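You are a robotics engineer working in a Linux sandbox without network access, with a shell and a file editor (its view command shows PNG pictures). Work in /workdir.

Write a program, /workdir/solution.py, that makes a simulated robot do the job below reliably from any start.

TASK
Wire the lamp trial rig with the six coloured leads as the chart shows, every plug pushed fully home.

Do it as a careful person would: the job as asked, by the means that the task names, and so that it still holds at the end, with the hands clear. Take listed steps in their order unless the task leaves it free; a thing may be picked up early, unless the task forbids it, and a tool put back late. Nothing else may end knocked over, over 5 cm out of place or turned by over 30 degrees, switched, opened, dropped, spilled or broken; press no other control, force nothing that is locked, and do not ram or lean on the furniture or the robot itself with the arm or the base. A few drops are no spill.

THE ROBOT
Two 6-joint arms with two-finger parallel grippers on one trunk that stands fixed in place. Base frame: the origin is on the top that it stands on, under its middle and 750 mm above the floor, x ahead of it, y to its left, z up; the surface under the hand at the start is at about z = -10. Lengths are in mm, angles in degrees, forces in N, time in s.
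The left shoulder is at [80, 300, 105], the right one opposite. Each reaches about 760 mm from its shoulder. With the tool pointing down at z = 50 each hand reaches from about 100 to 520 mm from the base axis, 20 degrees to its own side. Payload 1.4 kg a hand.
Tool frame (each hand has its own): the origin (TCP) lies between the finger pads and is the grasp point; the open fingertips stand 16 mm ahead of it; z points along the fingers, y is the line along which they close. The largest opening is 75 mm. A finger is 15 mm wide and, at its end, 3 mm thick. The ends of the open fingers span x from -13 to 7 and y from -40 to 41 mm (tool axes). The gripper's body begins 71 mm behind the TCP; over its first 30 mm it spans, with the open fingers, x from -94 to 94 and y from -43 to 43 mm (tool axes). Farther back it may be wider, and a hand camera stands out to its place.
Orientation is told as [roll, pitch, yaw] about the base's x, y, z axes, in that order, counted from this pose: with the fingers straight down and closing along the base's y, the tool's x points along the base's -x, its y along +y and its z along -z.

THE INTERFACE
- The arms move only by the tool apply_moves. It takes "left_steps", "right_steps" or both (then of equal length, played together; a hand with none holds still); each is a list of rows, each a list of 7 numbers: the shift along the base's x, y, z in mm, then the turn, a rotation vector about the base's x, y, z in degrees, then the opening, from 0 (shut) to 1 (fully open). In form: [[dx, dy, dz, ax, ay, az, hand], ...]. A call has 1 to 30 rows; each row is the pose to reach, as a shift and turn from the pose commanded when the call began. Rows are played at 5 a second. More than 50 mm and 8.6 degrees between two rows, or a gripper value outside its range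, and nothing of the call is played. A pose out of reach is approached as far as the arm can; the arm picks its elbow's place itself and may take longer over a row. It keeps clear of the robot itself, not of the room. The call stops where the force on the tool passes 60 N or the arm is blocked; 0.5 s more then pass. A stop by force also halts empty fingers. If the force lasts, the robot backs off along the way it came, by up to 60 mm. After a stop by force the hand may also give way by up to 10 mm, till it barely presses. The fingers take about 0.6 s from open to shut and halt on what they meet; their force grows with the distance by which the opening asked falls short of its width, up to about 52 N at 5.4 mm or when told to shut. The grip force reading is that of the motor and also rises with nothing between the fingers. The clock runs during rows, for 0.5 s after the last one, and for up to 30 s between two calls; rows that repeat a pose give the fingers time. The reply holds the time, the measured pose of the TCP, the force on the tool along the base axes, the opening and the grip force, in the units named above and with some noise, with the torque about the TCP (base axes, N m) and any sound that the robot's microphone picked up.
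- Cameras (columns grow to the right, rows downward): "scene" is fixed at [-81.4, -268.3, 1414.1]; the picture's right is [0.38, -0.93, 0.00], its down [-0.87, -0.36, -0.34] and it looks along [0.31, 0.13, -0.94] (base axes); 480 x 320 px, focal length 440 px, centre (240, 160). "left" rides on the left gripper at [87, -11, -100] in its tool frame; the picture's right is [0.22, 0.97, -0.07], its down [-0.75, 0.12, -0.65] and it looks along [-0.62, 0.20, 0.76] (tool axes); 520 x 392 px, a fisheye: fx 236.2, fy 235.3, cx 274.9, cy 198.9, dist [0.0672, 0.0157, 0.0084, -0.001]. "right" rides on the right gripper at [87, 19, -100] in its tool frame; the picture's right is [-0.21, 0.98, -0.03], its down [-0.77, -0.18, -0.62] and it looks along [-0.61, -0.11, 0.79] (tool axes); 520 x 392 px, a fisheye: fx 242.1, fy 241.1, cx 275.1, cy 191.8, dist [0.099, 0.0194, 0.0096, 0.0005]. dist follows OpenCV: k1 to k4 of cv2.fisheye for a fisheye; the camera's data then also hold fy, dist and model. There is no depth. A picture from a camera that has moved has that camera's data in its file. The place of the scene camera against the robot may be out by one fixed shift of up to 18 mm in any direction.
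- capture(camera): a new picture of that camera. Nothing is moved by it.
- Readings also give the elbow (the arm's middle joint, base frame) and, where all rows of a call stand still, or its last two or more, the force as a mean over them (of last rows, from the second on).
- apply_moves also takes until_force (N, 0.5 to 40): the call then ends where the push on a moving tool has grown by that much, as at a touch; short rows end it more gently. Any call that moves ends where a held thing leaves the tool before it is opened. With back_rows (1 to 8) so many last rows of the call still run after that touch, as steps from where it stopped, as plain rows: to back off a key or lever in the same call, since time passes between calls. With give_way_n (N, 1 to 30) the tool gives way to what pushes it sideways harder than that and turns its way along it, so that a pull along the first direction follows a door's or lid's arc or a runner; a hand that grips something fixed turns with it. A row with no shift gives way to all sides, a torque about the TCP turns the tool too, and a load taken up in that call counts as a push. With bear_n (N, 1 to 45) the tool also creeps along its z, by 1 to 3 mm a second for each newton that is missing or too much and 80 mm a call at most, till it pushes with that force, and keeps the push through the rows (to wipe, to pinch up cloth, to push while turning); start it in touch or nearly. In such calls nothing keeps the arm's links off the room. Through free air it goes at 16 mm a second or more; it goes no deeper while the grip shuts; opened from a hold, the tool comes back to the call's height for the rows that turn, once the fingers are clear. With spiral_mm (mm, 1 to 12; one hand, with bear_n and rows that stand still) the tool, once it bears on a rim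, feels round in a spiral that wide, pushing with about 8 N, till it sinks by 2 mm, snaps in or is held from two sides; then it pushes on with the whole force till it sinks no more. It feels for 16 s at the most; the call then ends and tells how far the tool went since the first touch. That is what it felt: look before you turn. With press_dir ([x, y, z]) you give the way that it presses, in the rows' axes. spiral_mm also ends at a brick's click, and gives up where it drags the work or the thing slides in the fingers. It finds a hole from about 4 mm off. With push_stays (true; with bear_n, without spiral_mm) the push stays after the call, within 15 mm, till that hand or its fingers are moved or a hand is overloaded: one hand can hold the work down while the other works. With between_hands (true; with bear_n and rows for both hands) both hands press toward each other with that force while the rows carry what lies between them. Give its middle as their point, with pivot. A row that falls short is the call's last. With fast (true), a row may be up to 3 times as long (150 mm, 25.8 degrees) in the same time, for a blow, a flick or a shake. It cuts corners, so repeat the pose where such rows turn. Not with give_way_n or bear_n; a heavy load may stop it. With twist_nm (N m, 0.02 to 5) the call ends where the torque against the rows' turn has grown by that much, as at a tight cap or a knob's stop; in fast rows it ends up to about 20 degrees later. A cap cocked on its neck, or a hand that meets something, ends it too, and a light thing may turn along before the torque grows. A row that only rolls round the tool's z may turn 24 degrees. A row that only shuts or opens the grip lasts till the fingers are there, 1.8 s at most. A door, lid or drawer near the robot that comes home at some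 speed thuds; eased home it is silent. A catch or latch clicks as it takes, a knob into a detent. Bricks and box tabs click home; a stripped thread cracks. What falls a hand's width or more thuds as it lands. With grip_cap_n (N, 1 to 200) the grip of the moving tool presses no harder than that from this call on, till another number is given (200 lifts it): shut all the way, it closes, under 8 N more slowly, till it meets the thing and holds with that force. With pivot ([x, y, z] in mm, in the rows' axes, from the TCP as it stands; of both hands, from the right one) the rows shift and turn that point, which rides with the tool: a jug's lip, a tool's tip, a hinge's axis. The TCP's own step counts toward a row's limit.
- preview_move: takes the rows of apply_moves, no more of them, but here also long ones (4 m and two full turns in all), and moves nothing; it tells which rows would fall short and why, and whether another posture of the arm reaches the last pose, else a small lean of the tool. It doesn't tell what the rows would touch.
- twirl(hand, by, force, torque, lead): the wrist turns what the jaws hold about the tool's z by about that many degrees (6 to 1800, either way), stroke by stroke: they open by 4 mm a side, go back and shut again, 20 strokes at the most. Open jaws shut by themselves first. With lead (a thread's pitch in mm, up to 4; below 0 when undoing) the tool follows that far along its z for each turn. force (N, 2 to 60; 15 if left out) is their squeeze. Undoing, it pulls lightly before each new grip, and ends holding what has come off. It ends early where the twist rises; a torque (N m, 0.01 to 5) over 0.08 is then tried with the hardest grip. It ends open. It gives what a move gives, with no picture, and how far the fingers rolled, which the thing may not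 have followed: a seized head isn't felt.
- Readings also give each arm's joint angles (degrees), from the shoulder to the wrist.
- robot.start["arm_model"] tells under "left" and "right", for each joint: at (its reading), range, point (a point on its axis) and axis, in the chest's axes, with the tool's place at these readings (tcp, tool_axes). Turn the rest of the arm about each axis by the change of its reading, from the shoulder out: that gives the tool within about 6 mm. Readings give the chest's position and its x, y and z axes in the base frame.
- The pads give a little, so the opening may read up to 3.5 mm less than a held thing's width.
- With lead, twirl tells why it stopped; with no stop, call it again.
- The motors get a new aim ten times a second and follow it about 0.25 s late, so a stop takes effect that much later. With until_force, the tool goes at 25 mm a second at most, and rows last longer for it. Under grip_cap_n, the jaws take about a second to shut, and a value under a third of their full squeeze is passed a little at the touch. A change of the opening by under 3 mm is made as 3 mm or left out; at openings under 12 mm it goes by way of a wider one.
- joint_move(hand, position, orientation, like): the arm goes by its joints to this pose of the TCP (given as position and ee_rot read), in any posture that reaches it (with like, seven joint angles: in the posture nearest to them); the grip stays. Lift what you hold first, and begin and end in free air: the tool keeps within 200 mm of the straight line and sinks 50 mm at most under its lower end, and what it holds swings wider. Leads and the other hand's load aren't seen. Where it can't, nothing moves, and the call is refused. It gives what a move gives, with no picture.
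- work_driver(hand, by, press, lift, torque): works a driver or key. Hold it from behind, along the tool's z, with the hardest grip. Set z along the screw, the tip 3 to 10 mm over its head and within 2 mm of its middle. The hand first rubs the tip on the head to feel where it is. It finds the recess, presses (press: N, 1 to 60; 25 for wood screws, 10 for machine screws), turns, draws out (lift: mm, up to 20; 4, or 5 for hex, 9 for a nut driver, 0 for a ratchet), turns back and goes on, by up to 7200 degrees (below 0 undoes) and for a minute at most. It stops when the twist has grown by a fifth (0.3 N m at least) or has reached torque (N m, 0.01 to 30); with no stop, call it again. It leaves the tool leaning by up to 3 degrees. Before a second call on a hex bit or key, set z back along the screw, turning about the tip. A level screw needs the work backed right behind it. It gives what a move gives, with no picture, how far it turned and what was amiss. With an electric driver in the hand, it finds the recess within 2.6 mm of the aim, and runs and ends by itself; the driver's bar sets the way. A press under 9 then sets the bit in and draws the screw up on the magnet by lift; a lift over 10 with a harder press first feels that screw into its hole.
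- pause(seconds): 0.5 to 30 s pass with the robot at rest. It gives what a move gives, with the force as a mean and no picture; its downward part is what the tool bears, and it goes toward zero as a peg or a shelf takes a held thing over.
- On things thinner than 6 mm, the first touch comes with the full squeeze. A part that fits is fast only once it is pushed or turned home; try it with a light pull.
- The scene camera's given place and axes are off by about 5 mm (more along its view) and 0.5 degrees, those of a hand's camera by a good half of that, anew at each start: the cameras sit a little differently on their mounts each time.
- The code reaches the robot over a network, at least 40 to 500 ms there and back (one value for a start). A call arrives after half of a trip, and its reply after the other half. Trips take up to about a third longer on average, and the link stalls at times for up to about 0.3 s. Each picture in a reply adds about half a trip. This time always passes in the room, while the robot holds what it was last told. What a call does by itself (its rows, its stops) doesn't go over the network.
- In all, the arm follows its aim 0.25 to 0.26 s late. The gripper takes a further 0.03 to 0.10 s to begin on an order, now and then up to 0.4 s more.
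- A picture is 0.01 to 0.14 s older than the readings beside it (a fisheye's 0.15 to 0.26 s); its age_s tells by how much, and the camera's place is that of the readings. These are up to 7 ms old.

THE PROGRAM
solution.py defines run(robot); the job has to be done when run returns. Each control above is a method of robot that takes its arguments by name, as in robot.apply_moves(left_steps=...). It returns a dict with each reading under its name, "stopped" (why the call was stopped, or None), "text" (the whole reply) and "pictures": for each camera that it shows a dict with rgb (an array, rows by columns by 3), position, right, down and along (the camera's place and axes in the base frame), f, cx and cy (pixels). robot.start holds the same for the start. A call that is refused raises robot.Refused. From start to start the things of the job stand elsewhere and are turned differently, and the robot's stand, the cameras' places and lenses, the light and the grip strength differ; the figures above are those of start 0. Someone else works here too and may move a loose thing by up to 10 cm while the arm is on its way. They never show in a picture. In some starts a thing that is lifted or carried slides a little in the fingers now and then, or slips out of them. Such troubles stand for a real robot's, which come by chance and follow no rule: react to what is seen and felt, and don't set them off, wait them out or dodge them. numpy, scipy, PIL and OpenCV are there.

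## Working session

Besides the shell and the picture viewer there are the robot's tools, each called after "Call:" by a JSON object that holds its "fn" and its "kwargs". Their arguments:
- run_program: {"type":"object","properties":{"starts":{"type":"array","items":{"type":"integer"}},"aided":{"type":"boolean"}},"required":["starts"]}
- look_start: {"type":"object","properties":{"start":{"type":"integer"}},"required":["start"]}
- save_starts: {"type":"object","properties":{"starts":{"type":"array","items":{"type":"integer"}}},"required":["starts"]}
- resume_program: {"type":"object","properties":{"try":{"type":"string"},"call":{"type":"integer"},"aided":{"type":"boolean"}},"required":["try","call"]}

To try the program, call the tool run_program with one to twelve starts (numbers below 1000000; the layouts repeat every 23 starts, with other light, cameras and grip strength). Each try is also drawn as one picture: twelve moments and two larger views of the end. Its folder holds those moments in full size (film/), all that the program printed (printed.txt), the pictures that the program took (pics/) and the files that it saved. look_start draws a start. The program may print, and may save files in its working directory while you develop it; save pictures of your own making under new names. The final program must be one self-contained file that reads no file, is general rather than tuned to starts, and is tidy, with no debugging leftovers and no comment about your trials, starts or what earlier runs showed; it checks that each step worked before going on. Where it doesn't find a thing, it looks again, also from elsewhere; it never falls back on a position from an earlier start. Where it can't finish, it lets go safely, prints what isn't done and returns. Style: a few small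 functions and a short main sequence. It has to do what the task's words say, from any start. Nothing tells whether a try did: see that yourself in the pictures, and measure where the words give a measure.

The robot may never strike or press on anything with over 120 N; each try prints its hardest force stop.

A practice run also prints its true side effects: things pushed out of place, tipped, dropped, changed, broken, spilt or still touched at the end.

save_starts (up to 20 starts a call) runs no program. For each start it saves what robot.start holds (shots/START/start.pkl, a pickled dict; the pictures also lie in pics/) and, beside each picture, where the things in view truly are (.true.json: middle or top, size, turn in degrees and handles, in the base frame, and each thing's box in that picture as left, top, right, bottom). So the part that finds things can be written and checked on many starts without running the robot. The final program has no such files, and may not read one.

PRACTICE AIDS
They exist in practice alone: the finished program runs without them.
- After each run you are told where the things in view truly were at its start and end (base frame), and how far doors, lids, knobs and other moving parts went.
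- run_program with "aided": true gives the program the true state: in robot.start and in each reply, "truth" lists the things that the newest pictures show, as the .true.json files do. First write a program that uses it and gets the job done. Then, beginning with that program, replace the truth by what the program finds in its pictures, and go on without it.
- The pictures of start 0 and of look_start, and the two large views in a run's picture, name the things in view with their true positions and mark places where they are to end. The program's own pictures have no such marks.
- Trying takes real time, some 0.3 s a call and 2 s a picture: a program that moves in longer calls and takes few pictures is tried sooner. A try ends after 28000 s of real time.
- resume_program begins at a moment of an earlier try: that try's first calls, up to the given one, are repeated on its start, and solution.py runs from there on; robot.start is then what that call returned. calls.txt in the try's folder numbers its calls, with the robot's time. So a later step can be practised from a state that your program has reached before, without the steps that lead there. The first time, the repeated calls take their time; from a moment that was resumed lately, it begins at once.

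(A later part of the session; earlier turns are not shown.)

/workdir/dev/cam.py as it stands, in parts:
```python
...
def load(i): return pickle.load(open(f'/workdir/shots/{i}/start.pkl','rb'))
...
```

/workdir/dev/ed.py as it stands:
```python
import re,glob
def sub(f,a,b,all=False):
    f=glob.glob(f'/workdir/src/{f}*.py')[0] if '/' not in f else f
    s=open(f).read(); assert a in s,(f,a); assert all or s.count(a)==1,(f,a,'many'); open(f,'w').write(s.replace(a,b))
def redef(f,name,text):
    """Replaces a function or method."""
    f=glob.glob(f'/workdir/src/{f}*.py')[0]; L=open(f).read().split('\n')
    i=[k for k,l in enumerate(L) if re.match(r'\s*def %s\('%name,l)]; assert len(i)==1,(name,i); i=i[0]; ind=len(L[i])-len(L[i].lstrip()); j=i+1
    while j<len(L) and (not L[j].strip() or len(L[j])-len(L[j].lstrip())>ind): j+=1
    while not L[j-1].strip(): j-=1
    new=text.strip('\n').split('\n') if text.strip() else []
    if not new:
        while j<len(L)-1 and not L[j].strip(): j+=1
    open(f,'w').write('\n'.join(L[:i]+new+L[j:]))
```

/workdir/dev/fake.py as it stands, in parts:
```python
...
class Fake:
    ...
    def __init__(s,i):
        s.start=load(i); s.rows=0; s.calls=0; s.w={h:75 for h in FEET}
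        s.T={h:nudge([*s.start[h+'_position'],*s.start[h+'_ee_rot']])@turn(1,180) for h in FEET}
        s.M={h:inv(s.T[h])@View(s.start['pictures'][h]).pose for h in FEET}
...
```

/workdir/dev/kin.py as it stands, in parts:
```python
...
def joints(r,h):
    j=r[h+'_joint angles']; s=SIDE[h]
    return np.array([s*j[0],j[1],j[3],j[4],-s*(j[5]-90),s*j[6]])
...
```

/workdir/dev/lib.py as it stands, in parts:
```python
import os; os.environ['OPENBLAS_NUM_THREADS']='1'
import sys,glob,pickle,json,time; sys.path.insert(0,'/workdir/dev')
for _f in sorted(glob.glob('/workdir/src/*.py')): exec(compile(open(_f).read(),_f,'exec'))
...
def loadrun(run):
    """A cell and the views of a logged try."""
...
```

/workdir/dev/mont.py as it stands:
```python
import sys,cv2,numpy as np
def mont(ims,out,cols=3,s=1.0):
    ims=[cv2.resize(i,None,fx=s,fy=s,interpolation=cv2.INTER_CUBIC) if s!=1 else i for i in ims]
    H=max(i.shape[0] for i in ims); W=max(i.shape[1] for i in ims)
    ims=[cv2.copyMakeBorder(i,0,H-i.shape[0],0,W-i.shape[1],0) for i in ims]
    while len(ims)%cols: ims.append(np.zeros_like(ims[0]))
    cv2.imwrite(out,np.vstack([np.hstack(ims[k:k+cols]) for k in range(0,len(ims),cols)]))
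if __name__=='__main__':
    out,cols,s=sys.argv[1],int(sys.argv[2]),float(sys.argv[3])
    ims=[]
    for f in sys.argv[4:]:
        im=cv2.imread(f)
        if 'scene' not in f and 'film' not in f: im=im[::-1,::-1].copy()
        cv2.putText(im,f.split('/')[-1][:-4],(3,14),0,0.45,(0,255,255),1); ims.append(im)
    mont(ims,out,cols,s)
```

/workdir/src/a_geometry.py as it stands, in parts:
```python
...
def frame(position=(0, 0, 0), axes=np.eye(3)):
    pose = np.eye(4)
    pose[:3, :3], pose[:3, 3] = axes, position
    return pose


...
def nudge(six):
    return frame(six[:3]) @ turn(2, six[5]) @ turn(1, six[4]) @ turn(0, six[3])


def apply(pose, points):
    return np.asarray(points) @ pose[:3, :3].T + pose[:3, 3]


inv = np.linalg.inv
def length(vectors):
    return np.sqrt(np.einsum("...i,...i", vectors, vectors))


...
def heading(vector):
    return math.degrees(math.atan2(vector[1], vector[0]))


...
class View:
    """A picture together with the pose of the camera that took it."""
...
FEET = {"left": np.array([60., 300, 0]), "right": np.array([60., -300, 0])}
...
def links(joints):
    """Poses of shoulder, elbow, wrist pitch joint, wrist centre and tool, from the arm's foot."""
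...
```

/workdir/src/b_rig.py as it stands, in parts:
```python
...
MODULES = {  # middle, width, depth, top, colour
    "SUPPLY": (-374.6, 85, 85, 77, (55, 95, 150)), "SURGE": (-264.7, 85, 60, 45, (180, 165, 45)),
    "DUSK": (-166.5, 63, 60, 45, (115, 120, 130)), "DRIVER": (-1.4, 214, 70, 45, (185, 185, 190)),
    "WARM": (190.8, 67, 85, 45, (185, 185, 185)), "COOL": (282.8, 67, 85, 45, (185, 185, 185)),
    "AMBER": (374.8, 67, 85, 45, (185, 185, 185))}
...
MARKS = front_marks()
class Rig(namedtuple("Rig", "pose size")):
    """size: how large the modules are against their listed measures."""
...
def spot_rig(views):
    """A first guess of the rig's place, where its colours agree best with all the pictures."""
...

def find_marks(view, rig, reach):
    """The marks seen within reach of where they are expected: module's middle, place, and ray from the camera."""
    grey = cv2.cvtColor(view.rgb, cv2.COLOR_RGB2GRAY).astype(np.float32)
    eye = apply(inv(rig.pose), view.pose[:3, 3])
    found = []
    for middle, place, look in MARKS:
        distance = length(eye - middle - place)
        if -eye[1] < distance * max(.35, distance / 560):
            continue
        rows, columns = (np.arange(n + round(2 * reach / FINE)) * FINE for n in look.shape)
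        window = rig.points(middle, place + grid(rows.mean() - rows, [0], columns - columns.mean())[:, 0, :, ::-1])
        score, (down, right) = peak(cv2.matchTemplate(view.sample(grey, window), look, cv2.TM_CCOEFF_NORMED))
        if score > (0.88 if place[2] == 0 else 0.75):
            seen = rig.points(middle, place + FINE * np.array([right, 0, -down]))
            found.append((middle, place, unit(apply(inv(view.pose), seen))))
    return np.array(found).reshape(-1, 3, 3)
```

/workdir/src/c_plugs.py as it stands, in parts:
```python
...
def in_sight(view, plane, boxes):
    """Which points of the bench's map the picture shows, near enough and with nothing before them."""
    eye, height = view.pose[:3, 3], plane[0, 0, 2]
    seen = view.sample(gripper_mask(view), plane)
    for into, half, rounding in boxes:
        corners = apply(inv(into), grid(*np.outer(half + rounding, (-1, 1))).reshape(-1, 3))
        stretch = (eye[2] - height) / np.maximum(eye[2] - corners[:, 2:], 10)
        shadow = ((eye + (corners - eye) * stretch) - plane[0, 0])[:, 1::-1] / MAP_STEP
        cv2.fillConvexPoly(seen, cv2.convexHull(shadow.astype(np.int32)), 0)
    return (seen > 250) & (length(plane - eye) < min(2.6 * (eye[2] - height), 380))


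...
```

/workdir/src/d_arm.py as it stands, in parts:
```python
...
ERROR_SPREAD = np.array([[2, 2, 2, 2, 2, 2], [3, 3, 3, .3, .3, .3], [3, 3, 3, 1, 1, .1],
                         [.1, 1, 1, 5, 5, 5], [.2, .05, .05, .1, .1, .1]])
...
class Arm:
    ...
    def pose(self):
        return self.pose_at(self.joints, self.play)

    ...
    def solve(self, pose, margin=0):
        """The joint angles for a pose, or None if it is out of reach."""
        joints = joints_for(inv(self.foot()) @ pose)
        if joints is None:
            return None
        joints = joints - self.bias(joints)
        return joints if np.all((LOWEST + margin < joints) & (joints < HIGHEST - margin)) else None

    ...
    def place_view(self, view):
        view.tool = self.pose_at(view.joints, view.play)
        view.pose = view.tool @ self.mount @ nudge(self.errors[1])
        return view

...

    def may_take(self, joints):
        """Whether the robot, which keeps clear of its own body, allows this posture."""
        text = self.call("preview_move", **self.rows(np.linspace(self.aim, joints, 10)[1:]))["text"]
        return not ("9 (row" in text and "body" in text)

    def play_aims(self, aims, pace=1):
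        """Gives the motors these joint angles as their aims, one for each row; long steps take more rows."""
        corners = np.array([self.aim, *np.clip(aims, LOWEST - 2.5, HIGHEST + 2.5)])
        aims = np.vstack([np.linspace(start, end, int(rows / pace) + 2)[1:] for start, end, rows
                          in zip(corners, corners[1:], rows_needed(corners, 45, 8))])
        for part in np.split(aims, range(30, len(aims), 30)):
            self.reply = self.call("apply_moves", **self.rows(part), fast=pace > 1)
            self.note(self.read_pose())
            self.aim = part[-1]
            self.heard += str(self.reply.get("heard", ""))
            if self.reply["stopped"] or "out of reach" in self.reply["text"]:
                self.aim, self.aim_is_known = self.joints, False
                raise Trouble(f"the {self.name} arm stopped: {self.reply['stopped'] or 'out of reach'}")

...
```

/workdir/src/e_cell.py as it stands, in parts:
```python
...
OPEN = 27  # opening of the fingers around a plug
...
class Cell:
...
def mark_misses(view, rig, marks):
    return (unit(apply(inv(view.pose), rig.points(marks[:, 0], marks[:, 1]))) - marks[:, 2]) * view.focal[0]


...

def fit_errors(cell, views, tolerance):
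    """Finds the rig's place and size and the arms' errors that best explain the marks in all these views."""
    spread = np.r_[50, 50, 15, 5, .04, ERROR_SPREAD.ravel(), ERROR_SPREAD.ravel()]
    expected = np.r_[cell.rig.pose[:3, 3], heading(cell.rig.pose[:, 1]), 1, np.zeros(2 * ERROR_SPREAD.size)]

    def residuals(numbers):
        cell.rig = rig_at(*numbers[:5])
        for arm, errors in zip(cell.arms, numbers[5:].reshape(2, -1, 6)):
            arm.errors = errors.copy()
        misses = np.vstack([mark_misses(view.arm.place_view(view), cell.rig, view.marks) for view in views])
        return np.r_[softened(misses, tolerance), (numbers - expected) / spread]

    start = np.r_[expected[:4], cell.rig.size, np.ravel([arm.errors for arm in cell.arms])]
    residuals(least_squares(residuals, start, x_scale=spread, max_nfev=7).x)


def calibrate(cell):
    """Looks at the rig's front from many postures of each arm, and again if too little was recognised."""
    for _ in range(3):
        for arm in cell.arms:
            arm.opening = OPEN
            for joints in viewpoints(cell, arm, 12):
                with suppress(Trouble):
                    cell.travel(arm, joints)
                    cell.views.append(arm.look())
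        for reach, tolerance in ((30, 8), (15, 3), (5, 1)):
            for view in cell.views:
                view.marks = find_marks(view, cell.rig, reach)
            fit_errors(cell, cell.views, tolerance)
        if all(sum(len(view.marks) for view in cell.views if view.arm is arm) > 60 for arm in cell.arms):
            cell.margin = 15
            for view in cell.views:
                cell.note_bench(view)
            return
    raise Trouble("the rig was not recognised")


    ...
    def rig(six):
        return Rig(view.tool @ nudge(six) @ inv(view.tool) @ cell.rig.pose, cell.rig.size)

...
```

```bash
cd /workdir && python3 - <<'E'
import sys; sys.path.insert(0,'/workdir/dev')
from ed import *
sub('b','def find_marks(view, rig, reach):','def find_marks(view, rig, reach, marks=MARKS):')
sub('b','    for middle, place, look in MARKS:\n','    for middle, place, look in marks:\n')
sub('b','''    return np.array(found).reshape(-1, 3, 3)
''','''    return np.array(found).reshape(-1, 3, 3)


def find_names(view, rig, reach):
    """Of the marks only the modules' names, which can't be mistaken, sought at several depths."""
    return np.vstack([find_marks(view, Rig(rig.pose @ frame(depth * Y), rig.size), reach, MARKS[:len(MODULES)])
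                      for depth in np.linspace(-.6, .6, 5) * reach])
''')
sub('e','''        for reach, tolerance in ((30, 8), (15, 3), (5, 1)):
            for view in cell.views:
                view.marks = find_marks(view, cell.rig, reach)
            fit_errors(cell, cell.views, tolerance)
        if all(sum(len(view.marks) for view in cell.views if view.arm is arm) > 60 for arm in cell.arms):
''','''        if recognise_rig(cell):
''')
sub('e','''def calibrate(cell):''','''def recognise_rig(cell):
    """Fits ever more closely; tells whether both arms see enough marks just where the fit puts them."""
    for find, reach, tolerance in ((find_names, 70, 25), (find_names, 30, 10), (find_marks, 15, 3), (find_marks, 5, 1)):
        for view in cell.views:
            view.marks = find(view, cell.rig, reach)
        fit_errors(cell, tolerance)
    return all(np.mean([np.sum(length(mark_misses(view, cell.rig, view.marks)) < 2) for view in cell.views
                        if view.arm is arm]) > 3.5 for arm in cell.arms)


def calibrate(cell):''')
sub('e','def fit_errors(cell, views, tolerance):','def fit_errors(cell, tolerance):')
sub('e','in all these views."""','in all views."""')
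sub('e','view.marks) for view in views])','view.marks) for view in cell.views])')
E
cat > dev/t_cal.py <<'E'
exec(open('/workdir/dev/lib.py').read())
rng=np.random.default_rng(1)
for run in sys.argv[1:]:
    c,V,C=loadrun(run); T=c.rig.pose.copy()
    def err(r): d=inv(T)@r.pose; return np.r_[d[:3,3],heading(d[:3,0])].round(1)
    r0=spot_rig([View(p) for p in load(int(run.split('start')[1]))['pictures'].values()])
    for k in range(3):
        c.rig=Rig(r0.pose@nudge(rng.choice([-1,1],6)*(25,15,5,0,0,3)*(k>0)),1); e0=err(c.rig)
        for a in c.arms: a.errors=a.errors*0
        c.views=[v.arm.place_view(v) for v in V[:24]]; t=time.time(); ok=recognise_rig(c)
        print(run,e0,ok,err(c.rig),'%.3f %.0fs'%(c.rig.size,time.time()-t),['%.1f'%np.mean([np.sum(length(mark_misses(v,c.rig,v.marks))<2) for v in c.views if v.arm is a]) for a in c.arms],flush=True)
E
(python3 dev/t_cal.py 024_start20 024_start1 019_start4 023_start15 >/tmp/o1 & python3 dev/t_cal.py 023_start6 024_start12 019_start3 015_start5 > /tmp/o2; wait); cat /tmp/o1 /tmp/o2
```

```text
024_start20 [ 37.1  -4.4 -11.1  -4.5] True [ 63.8 -12.6  -2.5  -2.8] 1.016 13s ['6.1', '9.3']
024_start20 [ 63.2   8.6 -16.1  -7.5] False [ 74.5 -15.7  -6.   -4.4] 1.015 13s ['0.2', '9.4']
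024_start20 [ 13.3  12.5 -16.1  -1.5] True [ 63.9 -12.6  -2.5  -2.9] 1.016 14s ['6.1', '9.3']
024_start1 [ 16.3 -25.2  -9.2  -8.1] True [-0.   0.1 -0.5 -0. ] 1.002 13s ['6.0', '7.8']
024_start1 [ 38.9 -43.6 -14.2 -11.1] True [ 0.5 -0.6 -1.1 -0.1] 1.002 13s ['4.5', '6.5']
024_start1 [-10.6 -36.6  -4.2 -11.1] True [ 0.1 -0.6 -0.2 -0.1] 1.002 13s ['6.8', '6.6']
019_start4 [-27.2  24.6  -6.2   5.7] True [-0.2  0.5 -0.4  0.1] 1.040 12s ['10.1', '6.1']
019_start4 [-50.6   7.2 -11.2   8.7] True [-0.1  0.3 -0.3  0. ] 1.040 13s ['10.0', '6.5']
019_start4 [ -3.8  42.  -11.2   8.7] True [ 0.   0.9 -1.5  0.1] 1.041 13s ['10.1', '4.1']
023_start15 [-7.9 25.7 -3.7  2.3] True [-0. -0.  0.  0.] 1.037 12s ['7.7', '6.8']
023_start15 [-33.4  39.6  -8.7   5.3] True [-0. -0.  0.  0.] 1.037 12s ['7.7', '6.8']
023_start15 [-33.4  39.6  -8.7   5.3] True [-0. -0.  0.  0.] 1.037 12s ['7.7', '6.8']
023_start6 [ -8.7 -34.5  -6.   -0.6] True [ 1.1 -1.8 -4.9 -0.4] 1.020 13s ['6.4', '8.0']
023_start6 [ 16.5 -19.8 -11.   -3.6] True [ 1.1 -1.8 -4.9 -0.4] 1.020 13s ['6.4', '8.0']
023_start6 [-33.5 -19.2 -11.    2.4] True [ 1.1 -1.8 -4.9 -0.4] 1.020 14s ['6.4', '8.0']
024_start12 [ 10.8  18.7 -11.2  -2.9] True [ 0.  0.  0. -0.] 1.044 12s ['7.8', '8.2']
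024_start12 [ 35.    2.4 -16.2  -5.9] True [ 0. -0. -0. -0.] 1.044 13s ['7.8', '8.2']
024_start12 [-14.9   5.   -6.2  -5.9] True [ 0. -0.  0. -0.] 1.044 13s ['7.8', '8.2']
019_start3 [ 18.1 -22.4  -7.6  -2.2] True [ 0.2  0.1 -0.4  0. ] 1.012 13s ['8.8', '7.8']
019_start3 [ -7.4 -36.5 -12.6   0.8] True [ 0.2  0.1 -0.4  0. ] 1.012 12s ['8.8', '7.8']
019_start3 [ 43.7  -8.4 -12.6   0.8] True [ 0.2  0.1 -0.4  0. ] 1.012 13s ['8.8', '7.8']
015_start5 [-3.7  5.3 -3.6  2.1] True [-0.   0.  -0.1  0. ] 1.026 12s ['9.3', '5.5']
015_start5 [-29.2  19.4  -8.6   5.1] True [-0.   0.  -0.1  0. ] 1.026 12s ['9.3', '5.5']
015_start5 [-29.2  19.4  -8.6   5.1] True [-0.   0.  -0.1  0. ] 1.026 12s ['9.3', '5.5']
```

```bash
cd /workdir && python3 - <<'E'
import sys; sys.path.insert(0,'/workdir/dev')
from ed import *
redef('e','recognise_rig','''
def recognise_rig(cell):
    """Fits ever more closely; tells how many marks in a view lie just where the fit puts them, for the worse arm."""
    for arm in cell.arms:
        arm.errors = np.zeros_like(ERROR_SPREAD)
    for reach, tolerance in ((70, 25), (30, 10), (15, 4), (8, 2), (5, 1)):
        for view in cell.views:
            view.marks = (find_names if reach > 20 else find_marks)(view.arm.place_view(view), cell.rig, reach)
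        fit_errors(cell, tolerance)
    return min(np.mean([np.sum(length(mark_misses(view, cell.rig, view.marks)) < 2)
                        for view in cell.views if view.arm is arm]) for arm in cell.arms)
''')
sub('e','''    for _ in range(3):
        for arm in cell.arms:
            arm.opening = OPEN''','''    for enough in (5, 4, 3):
        for arm in cell.arms:
            arm.opening = OPEN''')
sub('e','if recognise_rig(cell):','if recognise_rig(cell) > enough:')
sub('c','''        stretch = ''','''        corners[:, 2] = np.maximum(corners[:, 2], height)
        stretch = ''')
E
cat > /tmp/a.py <<'E'
exec(open('/workdir/dev/lib.py').read())
rows=[]
for run in ('024_start1','024_start20'):
  c,V,C=loadrun(run); seen=set()
  for e in c.D['events']:
    if e[0]!='may_take': continue
    n,aim,j=e[3]; key=(n,*np.round(j))
    T=links(j)[-1]; cam=apply(T,(87,15 if n=='right' else -11,-100)); sh=links(j)[0]; loc=apply(inv(sh),cam)
    if (key,e[4]) in seen or (e[4] and length(loc)>125): continue
    seen.add((key,e[4])); t=C[e[1]-1][2]['text']
    rows.append((length(loc),n[0],e[4],j.round().astype(int),loc.round(),(links(j)[3][:3,3]+FEET[n]).round(),(cam+FEET[n]).round(),t[t.find('row'):t.find('(')][:12],t[t.find('short by'):][9:38]))
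for r in sorted(rows,key=lambda r:r[0]): print('%.0f'%r[0],*r[1:])
c,V,C=loadrun('024_start1')
for k,(n,a,r) in enumerate(C):
    if n=='apply_moves' and 'out of reach' in r['text']: h=list(a)[0][:-6]; print(k,h,r[h+'_joint angles'],r[h+'_position'],r['text'][r['text'].find('out of reach')+45:][:130].split('\n')[0])
E
python3 /tmp/a.py
```

```text
56 r False [-89 -20 148  39   8 -20] [ 46. -20. -25.] [  62. -475.  178.] [  41. -366.   80.] row 5, 6, 7, 20.0 mm and 3.0 degrees; no c
60 r False [ 71 -21 148  37   1   4] [ 49.  25. -24.] [ 118. -134.  179.] [  59. -227.   81.] row 9  34.0 mm and 25.0 degrees; no 
62 r False [-18 -33 150  34  10  -9] [ 57.   7. -23.] [ 211. -349.  205.] [ 135. -317.   82.] row 6, 7, 8, 10.0 mm and 3.0 degrees; no c
63 r False [-24 -29 150  35  29  -3] [ 47.  39. -14.] [ 211. -366.  195.] [ 137. -291.   91.] row 7, 8, 9  17.0 mm and 4.0 degrees; no c
63 r False [ -4 -35 151  34   2   3] [ 54.  24. -23.] [ 211. -310.  205.] [ 135. -281.   82.] row 6, 7, 8, 15.0 mm and 4.0 degrees; no c
63 r False [-19 -37 153  31  12  -9] [ 54.   8. -33.] [ 199. -349.  200.] [ 132. -317.   72.] row 5, 6, 7, 5.0 mm and 1.0 degrees; no cl
64 r False [-25 -33 153  32  30  -2] [ 42.  42. -23.] [ 199. -364.  190.] [ 134. -288.   82.] row 6, 7, 8, 14.0 mm and 4.0 degrees; no c
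64 r False [-37 -25 149  35  36 -14] [ 55.  25. -22.] [ 199. -403.  191.] [ 135. -325.   83.] row 7, 8, 9  15.0 mm and 5.0 degrees; no c
65 r False [-37 -14 146  39  50 -11] [47. 44. -8.] [ 210. -415.  167.] [ 140. -306.   97.] row 8, 9  8.0 mm and 3.0 degrees; no cl
65 r False [-35 -22 145  38  34 -15] [ 60.  21. -13.] [ 210. -405.  196.] [ 138. -328.   92.] row 8, 9  12.0 mm and 4.0 degrees; no c
65 r False [-39 -18 150  34  52  -9] [ 39.  49. -16.] [ 198. -411.  163.] [ 137. -299.   89.] row 7, 8, 9  10.0 mm and 4.0 degrees; no c
65 r False [ -4 -40 154  31   2   3] [ 50.  24. -33.] [ 200. -310.  200.] [ 132. -281.   72.] row 5, 6, 7, 10.0 mm and 2.0 degrees; no c
66 r False [  3 -35 153  30 -18  -4] [ 54. -14. -35.] [ 211. -293.  195.] [ 134. -311.   70.] row 5, 6, 7, 8.0 mm and 2.0 degrees; no cl
68 r False [ 17 -32 151  33 -26   9] [ 59.   2. -34.] [ 212. -254.  195.] [ 135. -275.   71.] row 6, 7, 8, 19.0 mm and 6.0 degrees; no c
70 r False [  2 -40 157  27 -17  -5] [ 51. -17. -45.] [ 199. -295.  190.] [ 131. -314.   60.] row 5, 6, 7, 15.0 mm and 4.0 degrees; no c
70 r True [-47  -8 142  43  54 -22] [ 60.  32. -15.] [ 198. -450.  164.] [ 138. -337.   90.] row is in re 
71 r False [ 17 -36 155  30 -27   8] [ 55.  -1. -44.] [ 200. -256.  190.] [ 132. -278.   61.] row 5, 6, 7, 13.0 mm and 4.0 degrees; no c
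74 r True [ 72   6 134  65   0   5] [56. 27. 41.] [128. -90. 152.] [  58. -220.  146.] row is in re 
77 r False [-10 -34 153  31  22   9] [ 47.  58. -15.] [ 211. -327.  195.] [ 137. -255.   90.] row 6, 7, 8, 3.0 mm and 1.0 degrees; anoth
77 l True [-78   6 131  59   1   5] [72.  2. 25.] [110.  68. 156.] [ 81. 210. 130.] row 8, 9  26.0 mm and 10.0 degrees; ano
77 r True [-66   8 132  64  -7 -12] [ 63. -19.  40.] [ 154. -509.  150.] [  76. -384.  145.] row is in re 
78 r True [-83  -1 134  52  -1 -15] [ 74. -19.  13.] [  89. -528.  173.] [  53. -396.  118.] row is in re 
78 l True [-77   7 131  59   1   5] [74.  1. 25.] [112.  67. 156.] [ 81. 208. 130.] row is in re 
79 r False [-10 -39 156  28  22  11] [ 44.  61. -25.] [ 199. -326.  190.] [ 134. -251.   80.] row 5, 6, 7, 10.0 mm and 2.0 degrees; anot
79 r True [ 11 -35 151  34  -6  15] [ 64.  40. -23.] [ 212. -272.  205.] [ 136. -245.   82.] row is in re 
79 r False [ 11 -35 151  34  -6  15] [ 64.  40. -23.] [ 212. -272.  205.] [ 136. -245.   82.] row 6, 7, 8, 12.0 mm and 2.0 degrees; anot
80 r False [ 33 -23 154  30 -50  13] [ 54. -22. -54.] [ 199. -209.  164.] [ 134. -278.   51.] row 5, 6, 7, 9.0 mm and 4.0 degrees; anoth
80 r True [ 33 -23 154  30 -50  13] [ 54. -22. -54.] [ 199. -209.  164.] [ 134. -278.   51.] row is in re 
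81 r False [ 21 -32 160  22 -44  -3] [ 42. -40. -56.] [ 199. -247.  162.] [ 132. -315.   49.] row 4, 5, 6, 3.0 mm and 1.0 degrees; anoth
81 r True [ 11 -39 154  31  -8  15] [ 62.  39. -34.] [ 200. -272.  200.] [ 133. -245.   71.] row is in re 
81 r False [ 11 -39 154  31  -8  15] [ 62.  39. -34.] [ 200. -272.  200.] [ 133. -245.   71.] row 6, 7, 8, 15.0 mm and 3.0 degrees; anot
85 r False [-49 -38 162  34  30 -37] [ 34. -26. -73.] [ 141. -393.  160.] [  76. -358.   32.] row 8, 9  29.0 mm and 8.0 degrees; no c
86 r True [ 29 -25 147  37 -32  21] [ 77.  17. -34.] [ 212. -216.  196.] [ 137. -239.   71.] row is in re 
86 r False [ 30 -29 151  33 -34  20] [ 73.  12. -43.] [ 200. -218.  191.] [ 134. -242.   62.] row 6, 7, 8, 24.0 mm and 6.0 degrees; anot
86 r True [ 71   0 132  52   0   4] [81. 25. 14.] [136. -77. 175.] [  69. -196.  119.] row is in re 
94 r True [ 84 -20 148  38  -7  25] [ 67.  61. -25.] [  78. -124.  179.] [   8. -208.   80.] row 6, 7, 8, 31.0 mm and 7.0 degrees; no c
96 l True [-75 -20 146  30   4 -12] [ 85. -34. -29.] [110. 113. 189.] [ 54. 190.  76.] row 8, 9  35.0 mm and 9.0 degrees; anot
99 r False [ 61   5 146  61 -23 -33] [ 36. -80.  46.] [ 147. -146.  122.] [ 157. -290.  151.] row 7, 8, 9  19.0 mm and 14.0 degrees; ano
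99 r True [-17  -6 138  53   0 -38] [ 71. -68.  12.] [ 260. -361.  173.] [ 127. -392.  117.] row is in re 
101 r True [ 13 -34 125  64   4 -11] [38. -6. 93.] [ 204. -267.  315.] [ 117. -293.  198.] row is in re 
104 r True [ 51   0 150  59 -25 -38] [ 24. -90.  45.] [ 160. -178.  122.] [ 157. -323.  150.] row is in re 
104 r True [ 67 -34 124  65   7 -16] [ 42. -14.  94.] [ 118. -161.  316.] [  97. -249.  199.] row is in re 
104 r False [ 35 -31 159  23 -10  21] [ 67.  47. -64.] [ 183. -213.  165.] [ 103. -211.   41.] row 9  16.0 mm and 4.0 degrees; no c
106 r True [113 -32 124  67   2   1] [34. 21. 98.] [   1. -159.  310.] [  20. -258.  203.] row is in re 
107 r True [ -6 -35 125  68  11 -29] [ 36. -37.  94.] [ 200. -315.  314.] [ 112. -343.  199.] row is in re 
107 r False [ 51 -12 150  59 -16 -46] [ 23. -98.  37.] [ 155. -181.  151.] [ 164. -328.  142.] row 6, 7, 8, 15.0 mm and 10.0 degrees; ano
108 r True [ 96 -36 126  70  -4  14] [22. 41. 97.] [  45. -167.  310.] [  14. -263.  202.] row is in re 
109 r True [ 26 -30 148  33 -15  27] [ 91.  54. -24.] [ 212. -227.  206.] [ 137. -203.   81.] row is in re 
109 r True [-25 -27 122  67   9 -15] [48. -9. 97.] [ 214. -373.  308.] [ 118. -337.  202.] row is in re 
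109 r True [-14 -45 128  83  16 -33] [-29. -38.  98.] [ 143. -321.  309.] [  42. -335.  203.] row is in re 
109 r True [ 27 -33 151  30 -17  28] [ 90.  51. -34.] [ 200. -227.  200.] [ 134. -204.   71.] row is in re 
112 r True [ 79  -1 133  52   0  21] [92. 62. 13.] [104. -71. 175.] [  20. -178.  118.] row 6, 7, 8, 21.0 mm and 5.0 degrees; no c
112 l True [-79  22 121  68   2   4] [108.   0.  32.] [114.  31. 124.] [ 85. 175. 137.] row 8, 9  33.0 mm and 14.0 degrees; no 
114 r True [ 64 -31 124  67  -2  12] [45. 38. 97.] [ 130. -157.  310.] [  54. -225.  202.] row is in re 
114 r True [-66 -27 122  65   1   2] [56. 21. 97.] [ 131. -461.  308.] [ 110. -361.  202.] row is in re 
114 r True [-13 -37 126  72  -8  24] [24. 56. 96.] [ 185. -329.  309.] [ 116. -255.  201.] row is in re 
114 l True [-78  23 121  68   2   4] [109.  -1.  32.] [117.  30. 124.] [ 86. 173. 137.] row is in re 
114 l True [-82 -13 142  28   2  -8] [107. -26. -30.] [ 91.  85. 189.] [ 52. 171.  75.] row 7, 8, 9  3.0 mm and 1.0 degrees; no cl
114 l True [-72   1 130  46  -1  -9] [109. -33.   3.] [137.  59. 181.] [ 68. 167. 108.] row 7, 8, 9  34.0 mm and 8.0 degrees; no c
116 l True [-82  -8 138  46  -1 -29] [ 89. -75.   4.] [ 89.  88. 180.] [  1. 182. 109.] row is in re 
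118 r True [ 39 -17 153  59 -17 -53] [  19. -111.   35.] [ 165. -214.  150.] [ 160. -361.  140.] row is in re 
119 r False [ 35 -38 160  39 -27  50] [ 71.  68. -66.] [ 160. -231.  166.] [  96. -192.   39.] row 9  9.0 mm and 2.0 degrees; no cl
120 r True [-92  12 127  65   4  19] [95. 61. 38.] [  53. -549.  151.] [ 118. -417.  143.] row is in re 
120 r False [ 32 -27 152  60   0 -66] [  36. -114.    8.] [ 168. -232.  174.] [ 168. -366.  113.] row 6, 7, 8, 21.0 mm and 13.0 degrees; ano
121 r True [-114  -46  128   83  -16   41] [-0. 75. 94.] [  26. -375.  310.] [ 120. -349.  199.] row is in re 
122 r True [ 26 -37 126  73 -11  32] [34. 67. 96.] [ 176. -244.  309.] [  80. -216.  201.] row is in re 
123 r True [-79  18 119  67  -6 -10] [115. -15.  40.] [ 114. -577.  150.] [  71. -436.  145.] row is in re 
123 r True [ 21 -33 158  32 -24  44] [ 80.  66. -66.] [ 190. -251.  165.] [ 131. -203.   39.] row is in re 
123 r False [ 39 -41 162  38 -32  54] [ 74.  62. -76.] [ 149. -228.  161.] [  94. -192.   29.] row 9  17.0 mm and 4.0 degrees; no c
183 l False [-134   -9  129   83  -22  -36] [  69. -104.  134.] [-74. 163. 225.] [-76. 309. 239.] row 3, 4, 5, 34.0 mm and 4.0 degrees; anot
343 l False [-86  27  99  16 -13  18] [338.  14. -55.] [  89. -116.  184.] [ 98. -56.  50.] row 9  19.0 mm and 3.0 degrees; no c
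352 l False [-85  28  97  20 -19  28] [347.  28. -55.] [  98. -120.  184.] [120. -63.  50.] row 9  15.0 mm and 2.0 degrees; no c
357 l False [-85  29  96  21 -20  29] [351.  29. -55.] [  99. -124.  184.] [123. -67.  50.] row 9  18.0 mm and 3.0 degrees; no c
366 l False [-90  20 113  40  19 101] [335. 145.  30.] [ 60. -39. 154.] [205. -55. 135.] row 9  12.0 mm and 12.0 degrees; no 
477 l False [-126   49   49   81   35   86] [430. 144. 148.] [-220.  -79.  234.] [ -91. -147.  253.] row 8, 9  3.0 mm and 1.0 degrees; anoth
741 right [72.7, -0.1, 0.0, 124.9, 80.6, 89.4, 5.6] [87.7, -191.0, 80.3] n: row 1 (row 1: the arm would meet the robot's body; short by 8.0 mm and 1.0 degrees)
1029 right [-59.3, -38.8, 0.0, 127.4, 86.3, 80.4, -32.0] [105.9, -368.4, 132.4] n: row 8 (row 8: the arm would meet the robot's body; short by 4.0 mm and 3.0 degrees)
1414 right [18.3, -33.5, 0.0, 143.5, 75.4, 89.7, -75.5] [159.8, -311.0, 59.4] n: row 2 (row 2: the arm would meet the robot's body; short by 10.0 mm and 1.0 degrees)
```

```bash
cd /workdir; ls; ls src dev; wc -l src/*; cat dev/build.sh; cat dev/hook.py
```

```text
dev
pics
runs
shots
solution.py
src
start0
v
dev:
build.sh
cal0.pkl
cal23.pkl
cam.py
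crop.py
e10.py
e11.py
e12.py
e2.py
e3.py
e4.py
e5.py
e6.py
e7.py
e8.py
e9.py
ed.py
fake.py
fitkin.py
front.png
hook.py
kin.py
lib.py
mont.py
pnp_truth.py
rigmeasure.py
rigs.pkl
sfm.py
sm.py
t.py
t_blk.py
t_cal.py
t_cal2.py
t_cal3.py
t_col.py
t_col2.py
t_det.py
t_dim.py
t_f.py
t_held.py
t_in.py
t_lay.py
t_lead.py
t_o.py
t_p.py
t_plan.py
t_plan2.py
t_push.py
t_reach.py
t_sc.py
t_sc2.py
t_spot.py
t_why.py

src:
a_geometry.py
b_rig.py
c_plugs.py
d_arm.py
e_cell.py
f_plan.py
g_task.py
  175 src/a_geometry.py
  151 src/b_rig.py
  162 src/c_plugs.py
  190 src/d_arm.py
  188 src/e_cell.py
  155 src/f_plan.py
  245 src/g_task.py
 1266 total
#!/bin/sh
cd /workdir; cat src/*.py "$@" > solution.py; python3 -m py_compile solution.py; rm -rf __pycache__; wc -l solution.py; date
import pickle as _pk, time as _t, traceback as _tb, copy as _cp, os as _os
np.set_printoptions(precision=1,suppress=True,linewidth=200)
_count_previews=True; VIEWS=[]; CELLS=[]; CALLS=[]; SNAPS={}; EVENTS=[]; _f=open('dev.txt','w'); _t0=_t.time(); _stack=[]
def log(*a): print('%4d %4.0f v%d'%(len(CALLS),max([c[2].get('time_s',0) for c in CALLS[-3:]]+[0]),len(VIEWS)-1),*a,file=_f,flush=True)
_look=Arm.look
def _l(s): v=_look(s); v.call=len(CALLS); v.tip=s.tip; v.why=list(_stack); v.filled=set(CELLS[0].filled); VIEWS.append(v); return v
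Arm.look=_l
_mt=Arm.may_take
def _m(s,j): r=_mt(s,j); EVENTS.append(('may_take',len(CALLS),len(CALLS),[s.name,s.aim,j],r)); return r
Arm.may_take=_m
_ci=Cell.__init__
def _c(s,r): CELLS.append(s); _ci(s,r)
Cell.__init__=_c
def _s(a):
    if isinstance(a,Plug): return '%s%s %.2f'%(a.colour,_s(a.pose),a.score)
    if isinstance(a,Grasp): return '%s(t%.0f,l%d)'%(a.arm.name,np.degrees(np.arctan2(a.grip[0,2],-a.grip[2,2])),a.lean)+'F'*int(a.grip[1,1]<0)
    if isinstance(a,Arm): return a.name
    if isinstance(a,(Cell,View)): return ''
    if isinstance(a,np.ndarray): return '(%.0f,%.0f,%.0f|%.0f)'%(*a[:3,3],heading(a[:3,0])) if a.shape==(4,4) else str(a) if a.size<8 else ''
    if isinstance(a,(tuple,list)): return '['+' '.join(filter(None,map(_s,a)))+']'
    return '%.2f'%a if isinstance(a,float) else str(a)
def _plain(a):
    if isinstance(a,Arm): return a.name
    if isinstance(a,(Cell,View)): return None
    if isinstance(a,(tuple,list)): return [_plain(x) for x in a]
    return None if isinstance(a,np.ndarray) and a.size>1000 else a
def _state(c):
    d={k:_cp.deepcopy(v) for k,v in c.__dict__.items() if k not in('arms','plugs','views','contrast')}; d['clutter']=d['clutter'].astype(np.float16); d['views']=[(v.arm.name,v.joints,v.marks) for v in c.views]; d['rig']=tuple(c.rig)
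    return dict(cell=d,plugs=[tuple(p) for p in c.plugs],arms=[{k:_cp.deepcopy(v) for k,v in a.__dict__.items() if k not in('robot','reply')} for a in c.arms])
def _wrap(n):
    g=globals()[n]
    def f(*a,**k):
        if n=='step' and _t.time()-_t0>3000: raise RuntimeError('dev time limit')
        if n=='step': SNAPS[len(CALLS)]=_state(a[0]); log('== step',_s(a))
        if n in('plug_in','move_plug','drag_lead'): log('plan',n,_s(a[2]),_s(a[1]),_s(a[3]))
        _stack.append(n); c0=len(CALLS)
        try: r=g(*a,**k)
        except Trouble as e:
            if n=='step': log('TROUBLE',e)
            raise
        finally: _stack.pop()
        EVENTS.append((n,c0,len(CALLS),_plain(a),_plain(r)))
        if n=='take': log(n,a[1].arm.reading('width'),a[1].arm.tip[:3,3])
        elif n=='push_in': log(n,r)
        elif n not in('step','bring_tip','plug_in','move_plug','drag_lead'): log(n,_s(a) if n in('look_at',) else '',_s(r))
        return r
    globals()[n]=f
for _n in 'step hover take push_in look_at lay plug_in move_plug drag_lead let_go bring_tip check_sockets'.split():
    if _n in globals(): _wrap(_n)
_ss=see_socket
def see_socket(c,v,n):
    r=_ss(c,v,n); a=v.arm
    if a.tip is not None: log('    F',1.5 if 'bring_tip' in _stack else 0,'tip',tip_from(r,a))
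    return r
_sh=see_held
def see_held(v,t):
    r=_sh(v,t); d=inv(t)@r; log('held(%.1f,%.1f,%.0f)'%(*d[1:3,3],np.degrees(d[2,0]))); return r
_tf=tip_from
def tip_from(m,a):
    r=_tf(m,a)
    if _stack[-1] in('bring_tip','push_in'): log('    F',1.5 if _stack[-1]=='bring_tip' else 'p','tip',r)
    return r
class _R:
    def __init__(s,r): s.r=r; s.start=r.start; s.Refused=r.Refused
    def __getattr__(s,n):
        def f(**k):
            r=getattr(s.r,n)(**k)
            if n=='preview_move':
                if _count_previews: CALLS.append((n,{},{'text':r['text']}))
                if '9 (row' in r['text'] and 'body' in r['text']: log('refusal')
                return r
            CALLS.append((n,k,{a:b for a,b in r.items() if a!='pictures'}))
            x={a:r[a] for a in set(r)-set(s.start) if 'mean' not in a and 'allow' not in a and a not in('taken','truth','stops so far')}
            if x or r['stopped']: log('EXTRA',x,r['stopped'])
            return r
        return f
_run=run
def _resume(robot,name,call):
    S=_pk.load(open(f'/workdir/runs/{name}/log.pkl','rb'))['snaps'][call]; c=Cell.__new__(Cell); c.__dict__.update(S['cell']); c.clutter=c.clutter.astype(float); c.rig=Rig(*c.rig); CELLS.append(c)
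    c.plugs=[Plug(*p) for p in S['plugs']]; c.arms=[]
    for d in S['arms']: a=Arm.__new__(Arm); a.__dict__.update(d); a.robot=robot; a.reply=robot.start; c.arms.append(a)
    CALLS.extend([('old',{},{})]*call); c.contrast=0*BENCH_MAP
    c.views=[type('V',(),dict(arm=c.arms[n=='right'],joints=j,marks=m)) for n,j,m in c.views]; wire_all(c)
    for a in c.arms: c.park(a)
def run(robot):
    try: _resume(_R(robot),*RESUME) if 'RESUME' in globals() else _run(_R(robot))
    except Exception as e: log(_tb.format_exc()); print('CRASH',repr(e))
    finally:
        c=CELLS[0]; log('end',sorted(set(SOCKETS)-c.filled),'real %.0f'%(_t.time()-_t0))
        _pk.dump(dict(numbers=[*c.rig.pose[:3,3],heading(c.rig.pose[:,1]),c.rig.size],errors=[a.errors for a in c.arms],calls=CALLS,start=robot.start,snaps=SNAPS,events=EVENTS,
                      views=[dict(v.__dict__,arm=v.arm.name,rgb=None) for v in VIEWS]),open('log.pkl','wb'))
```

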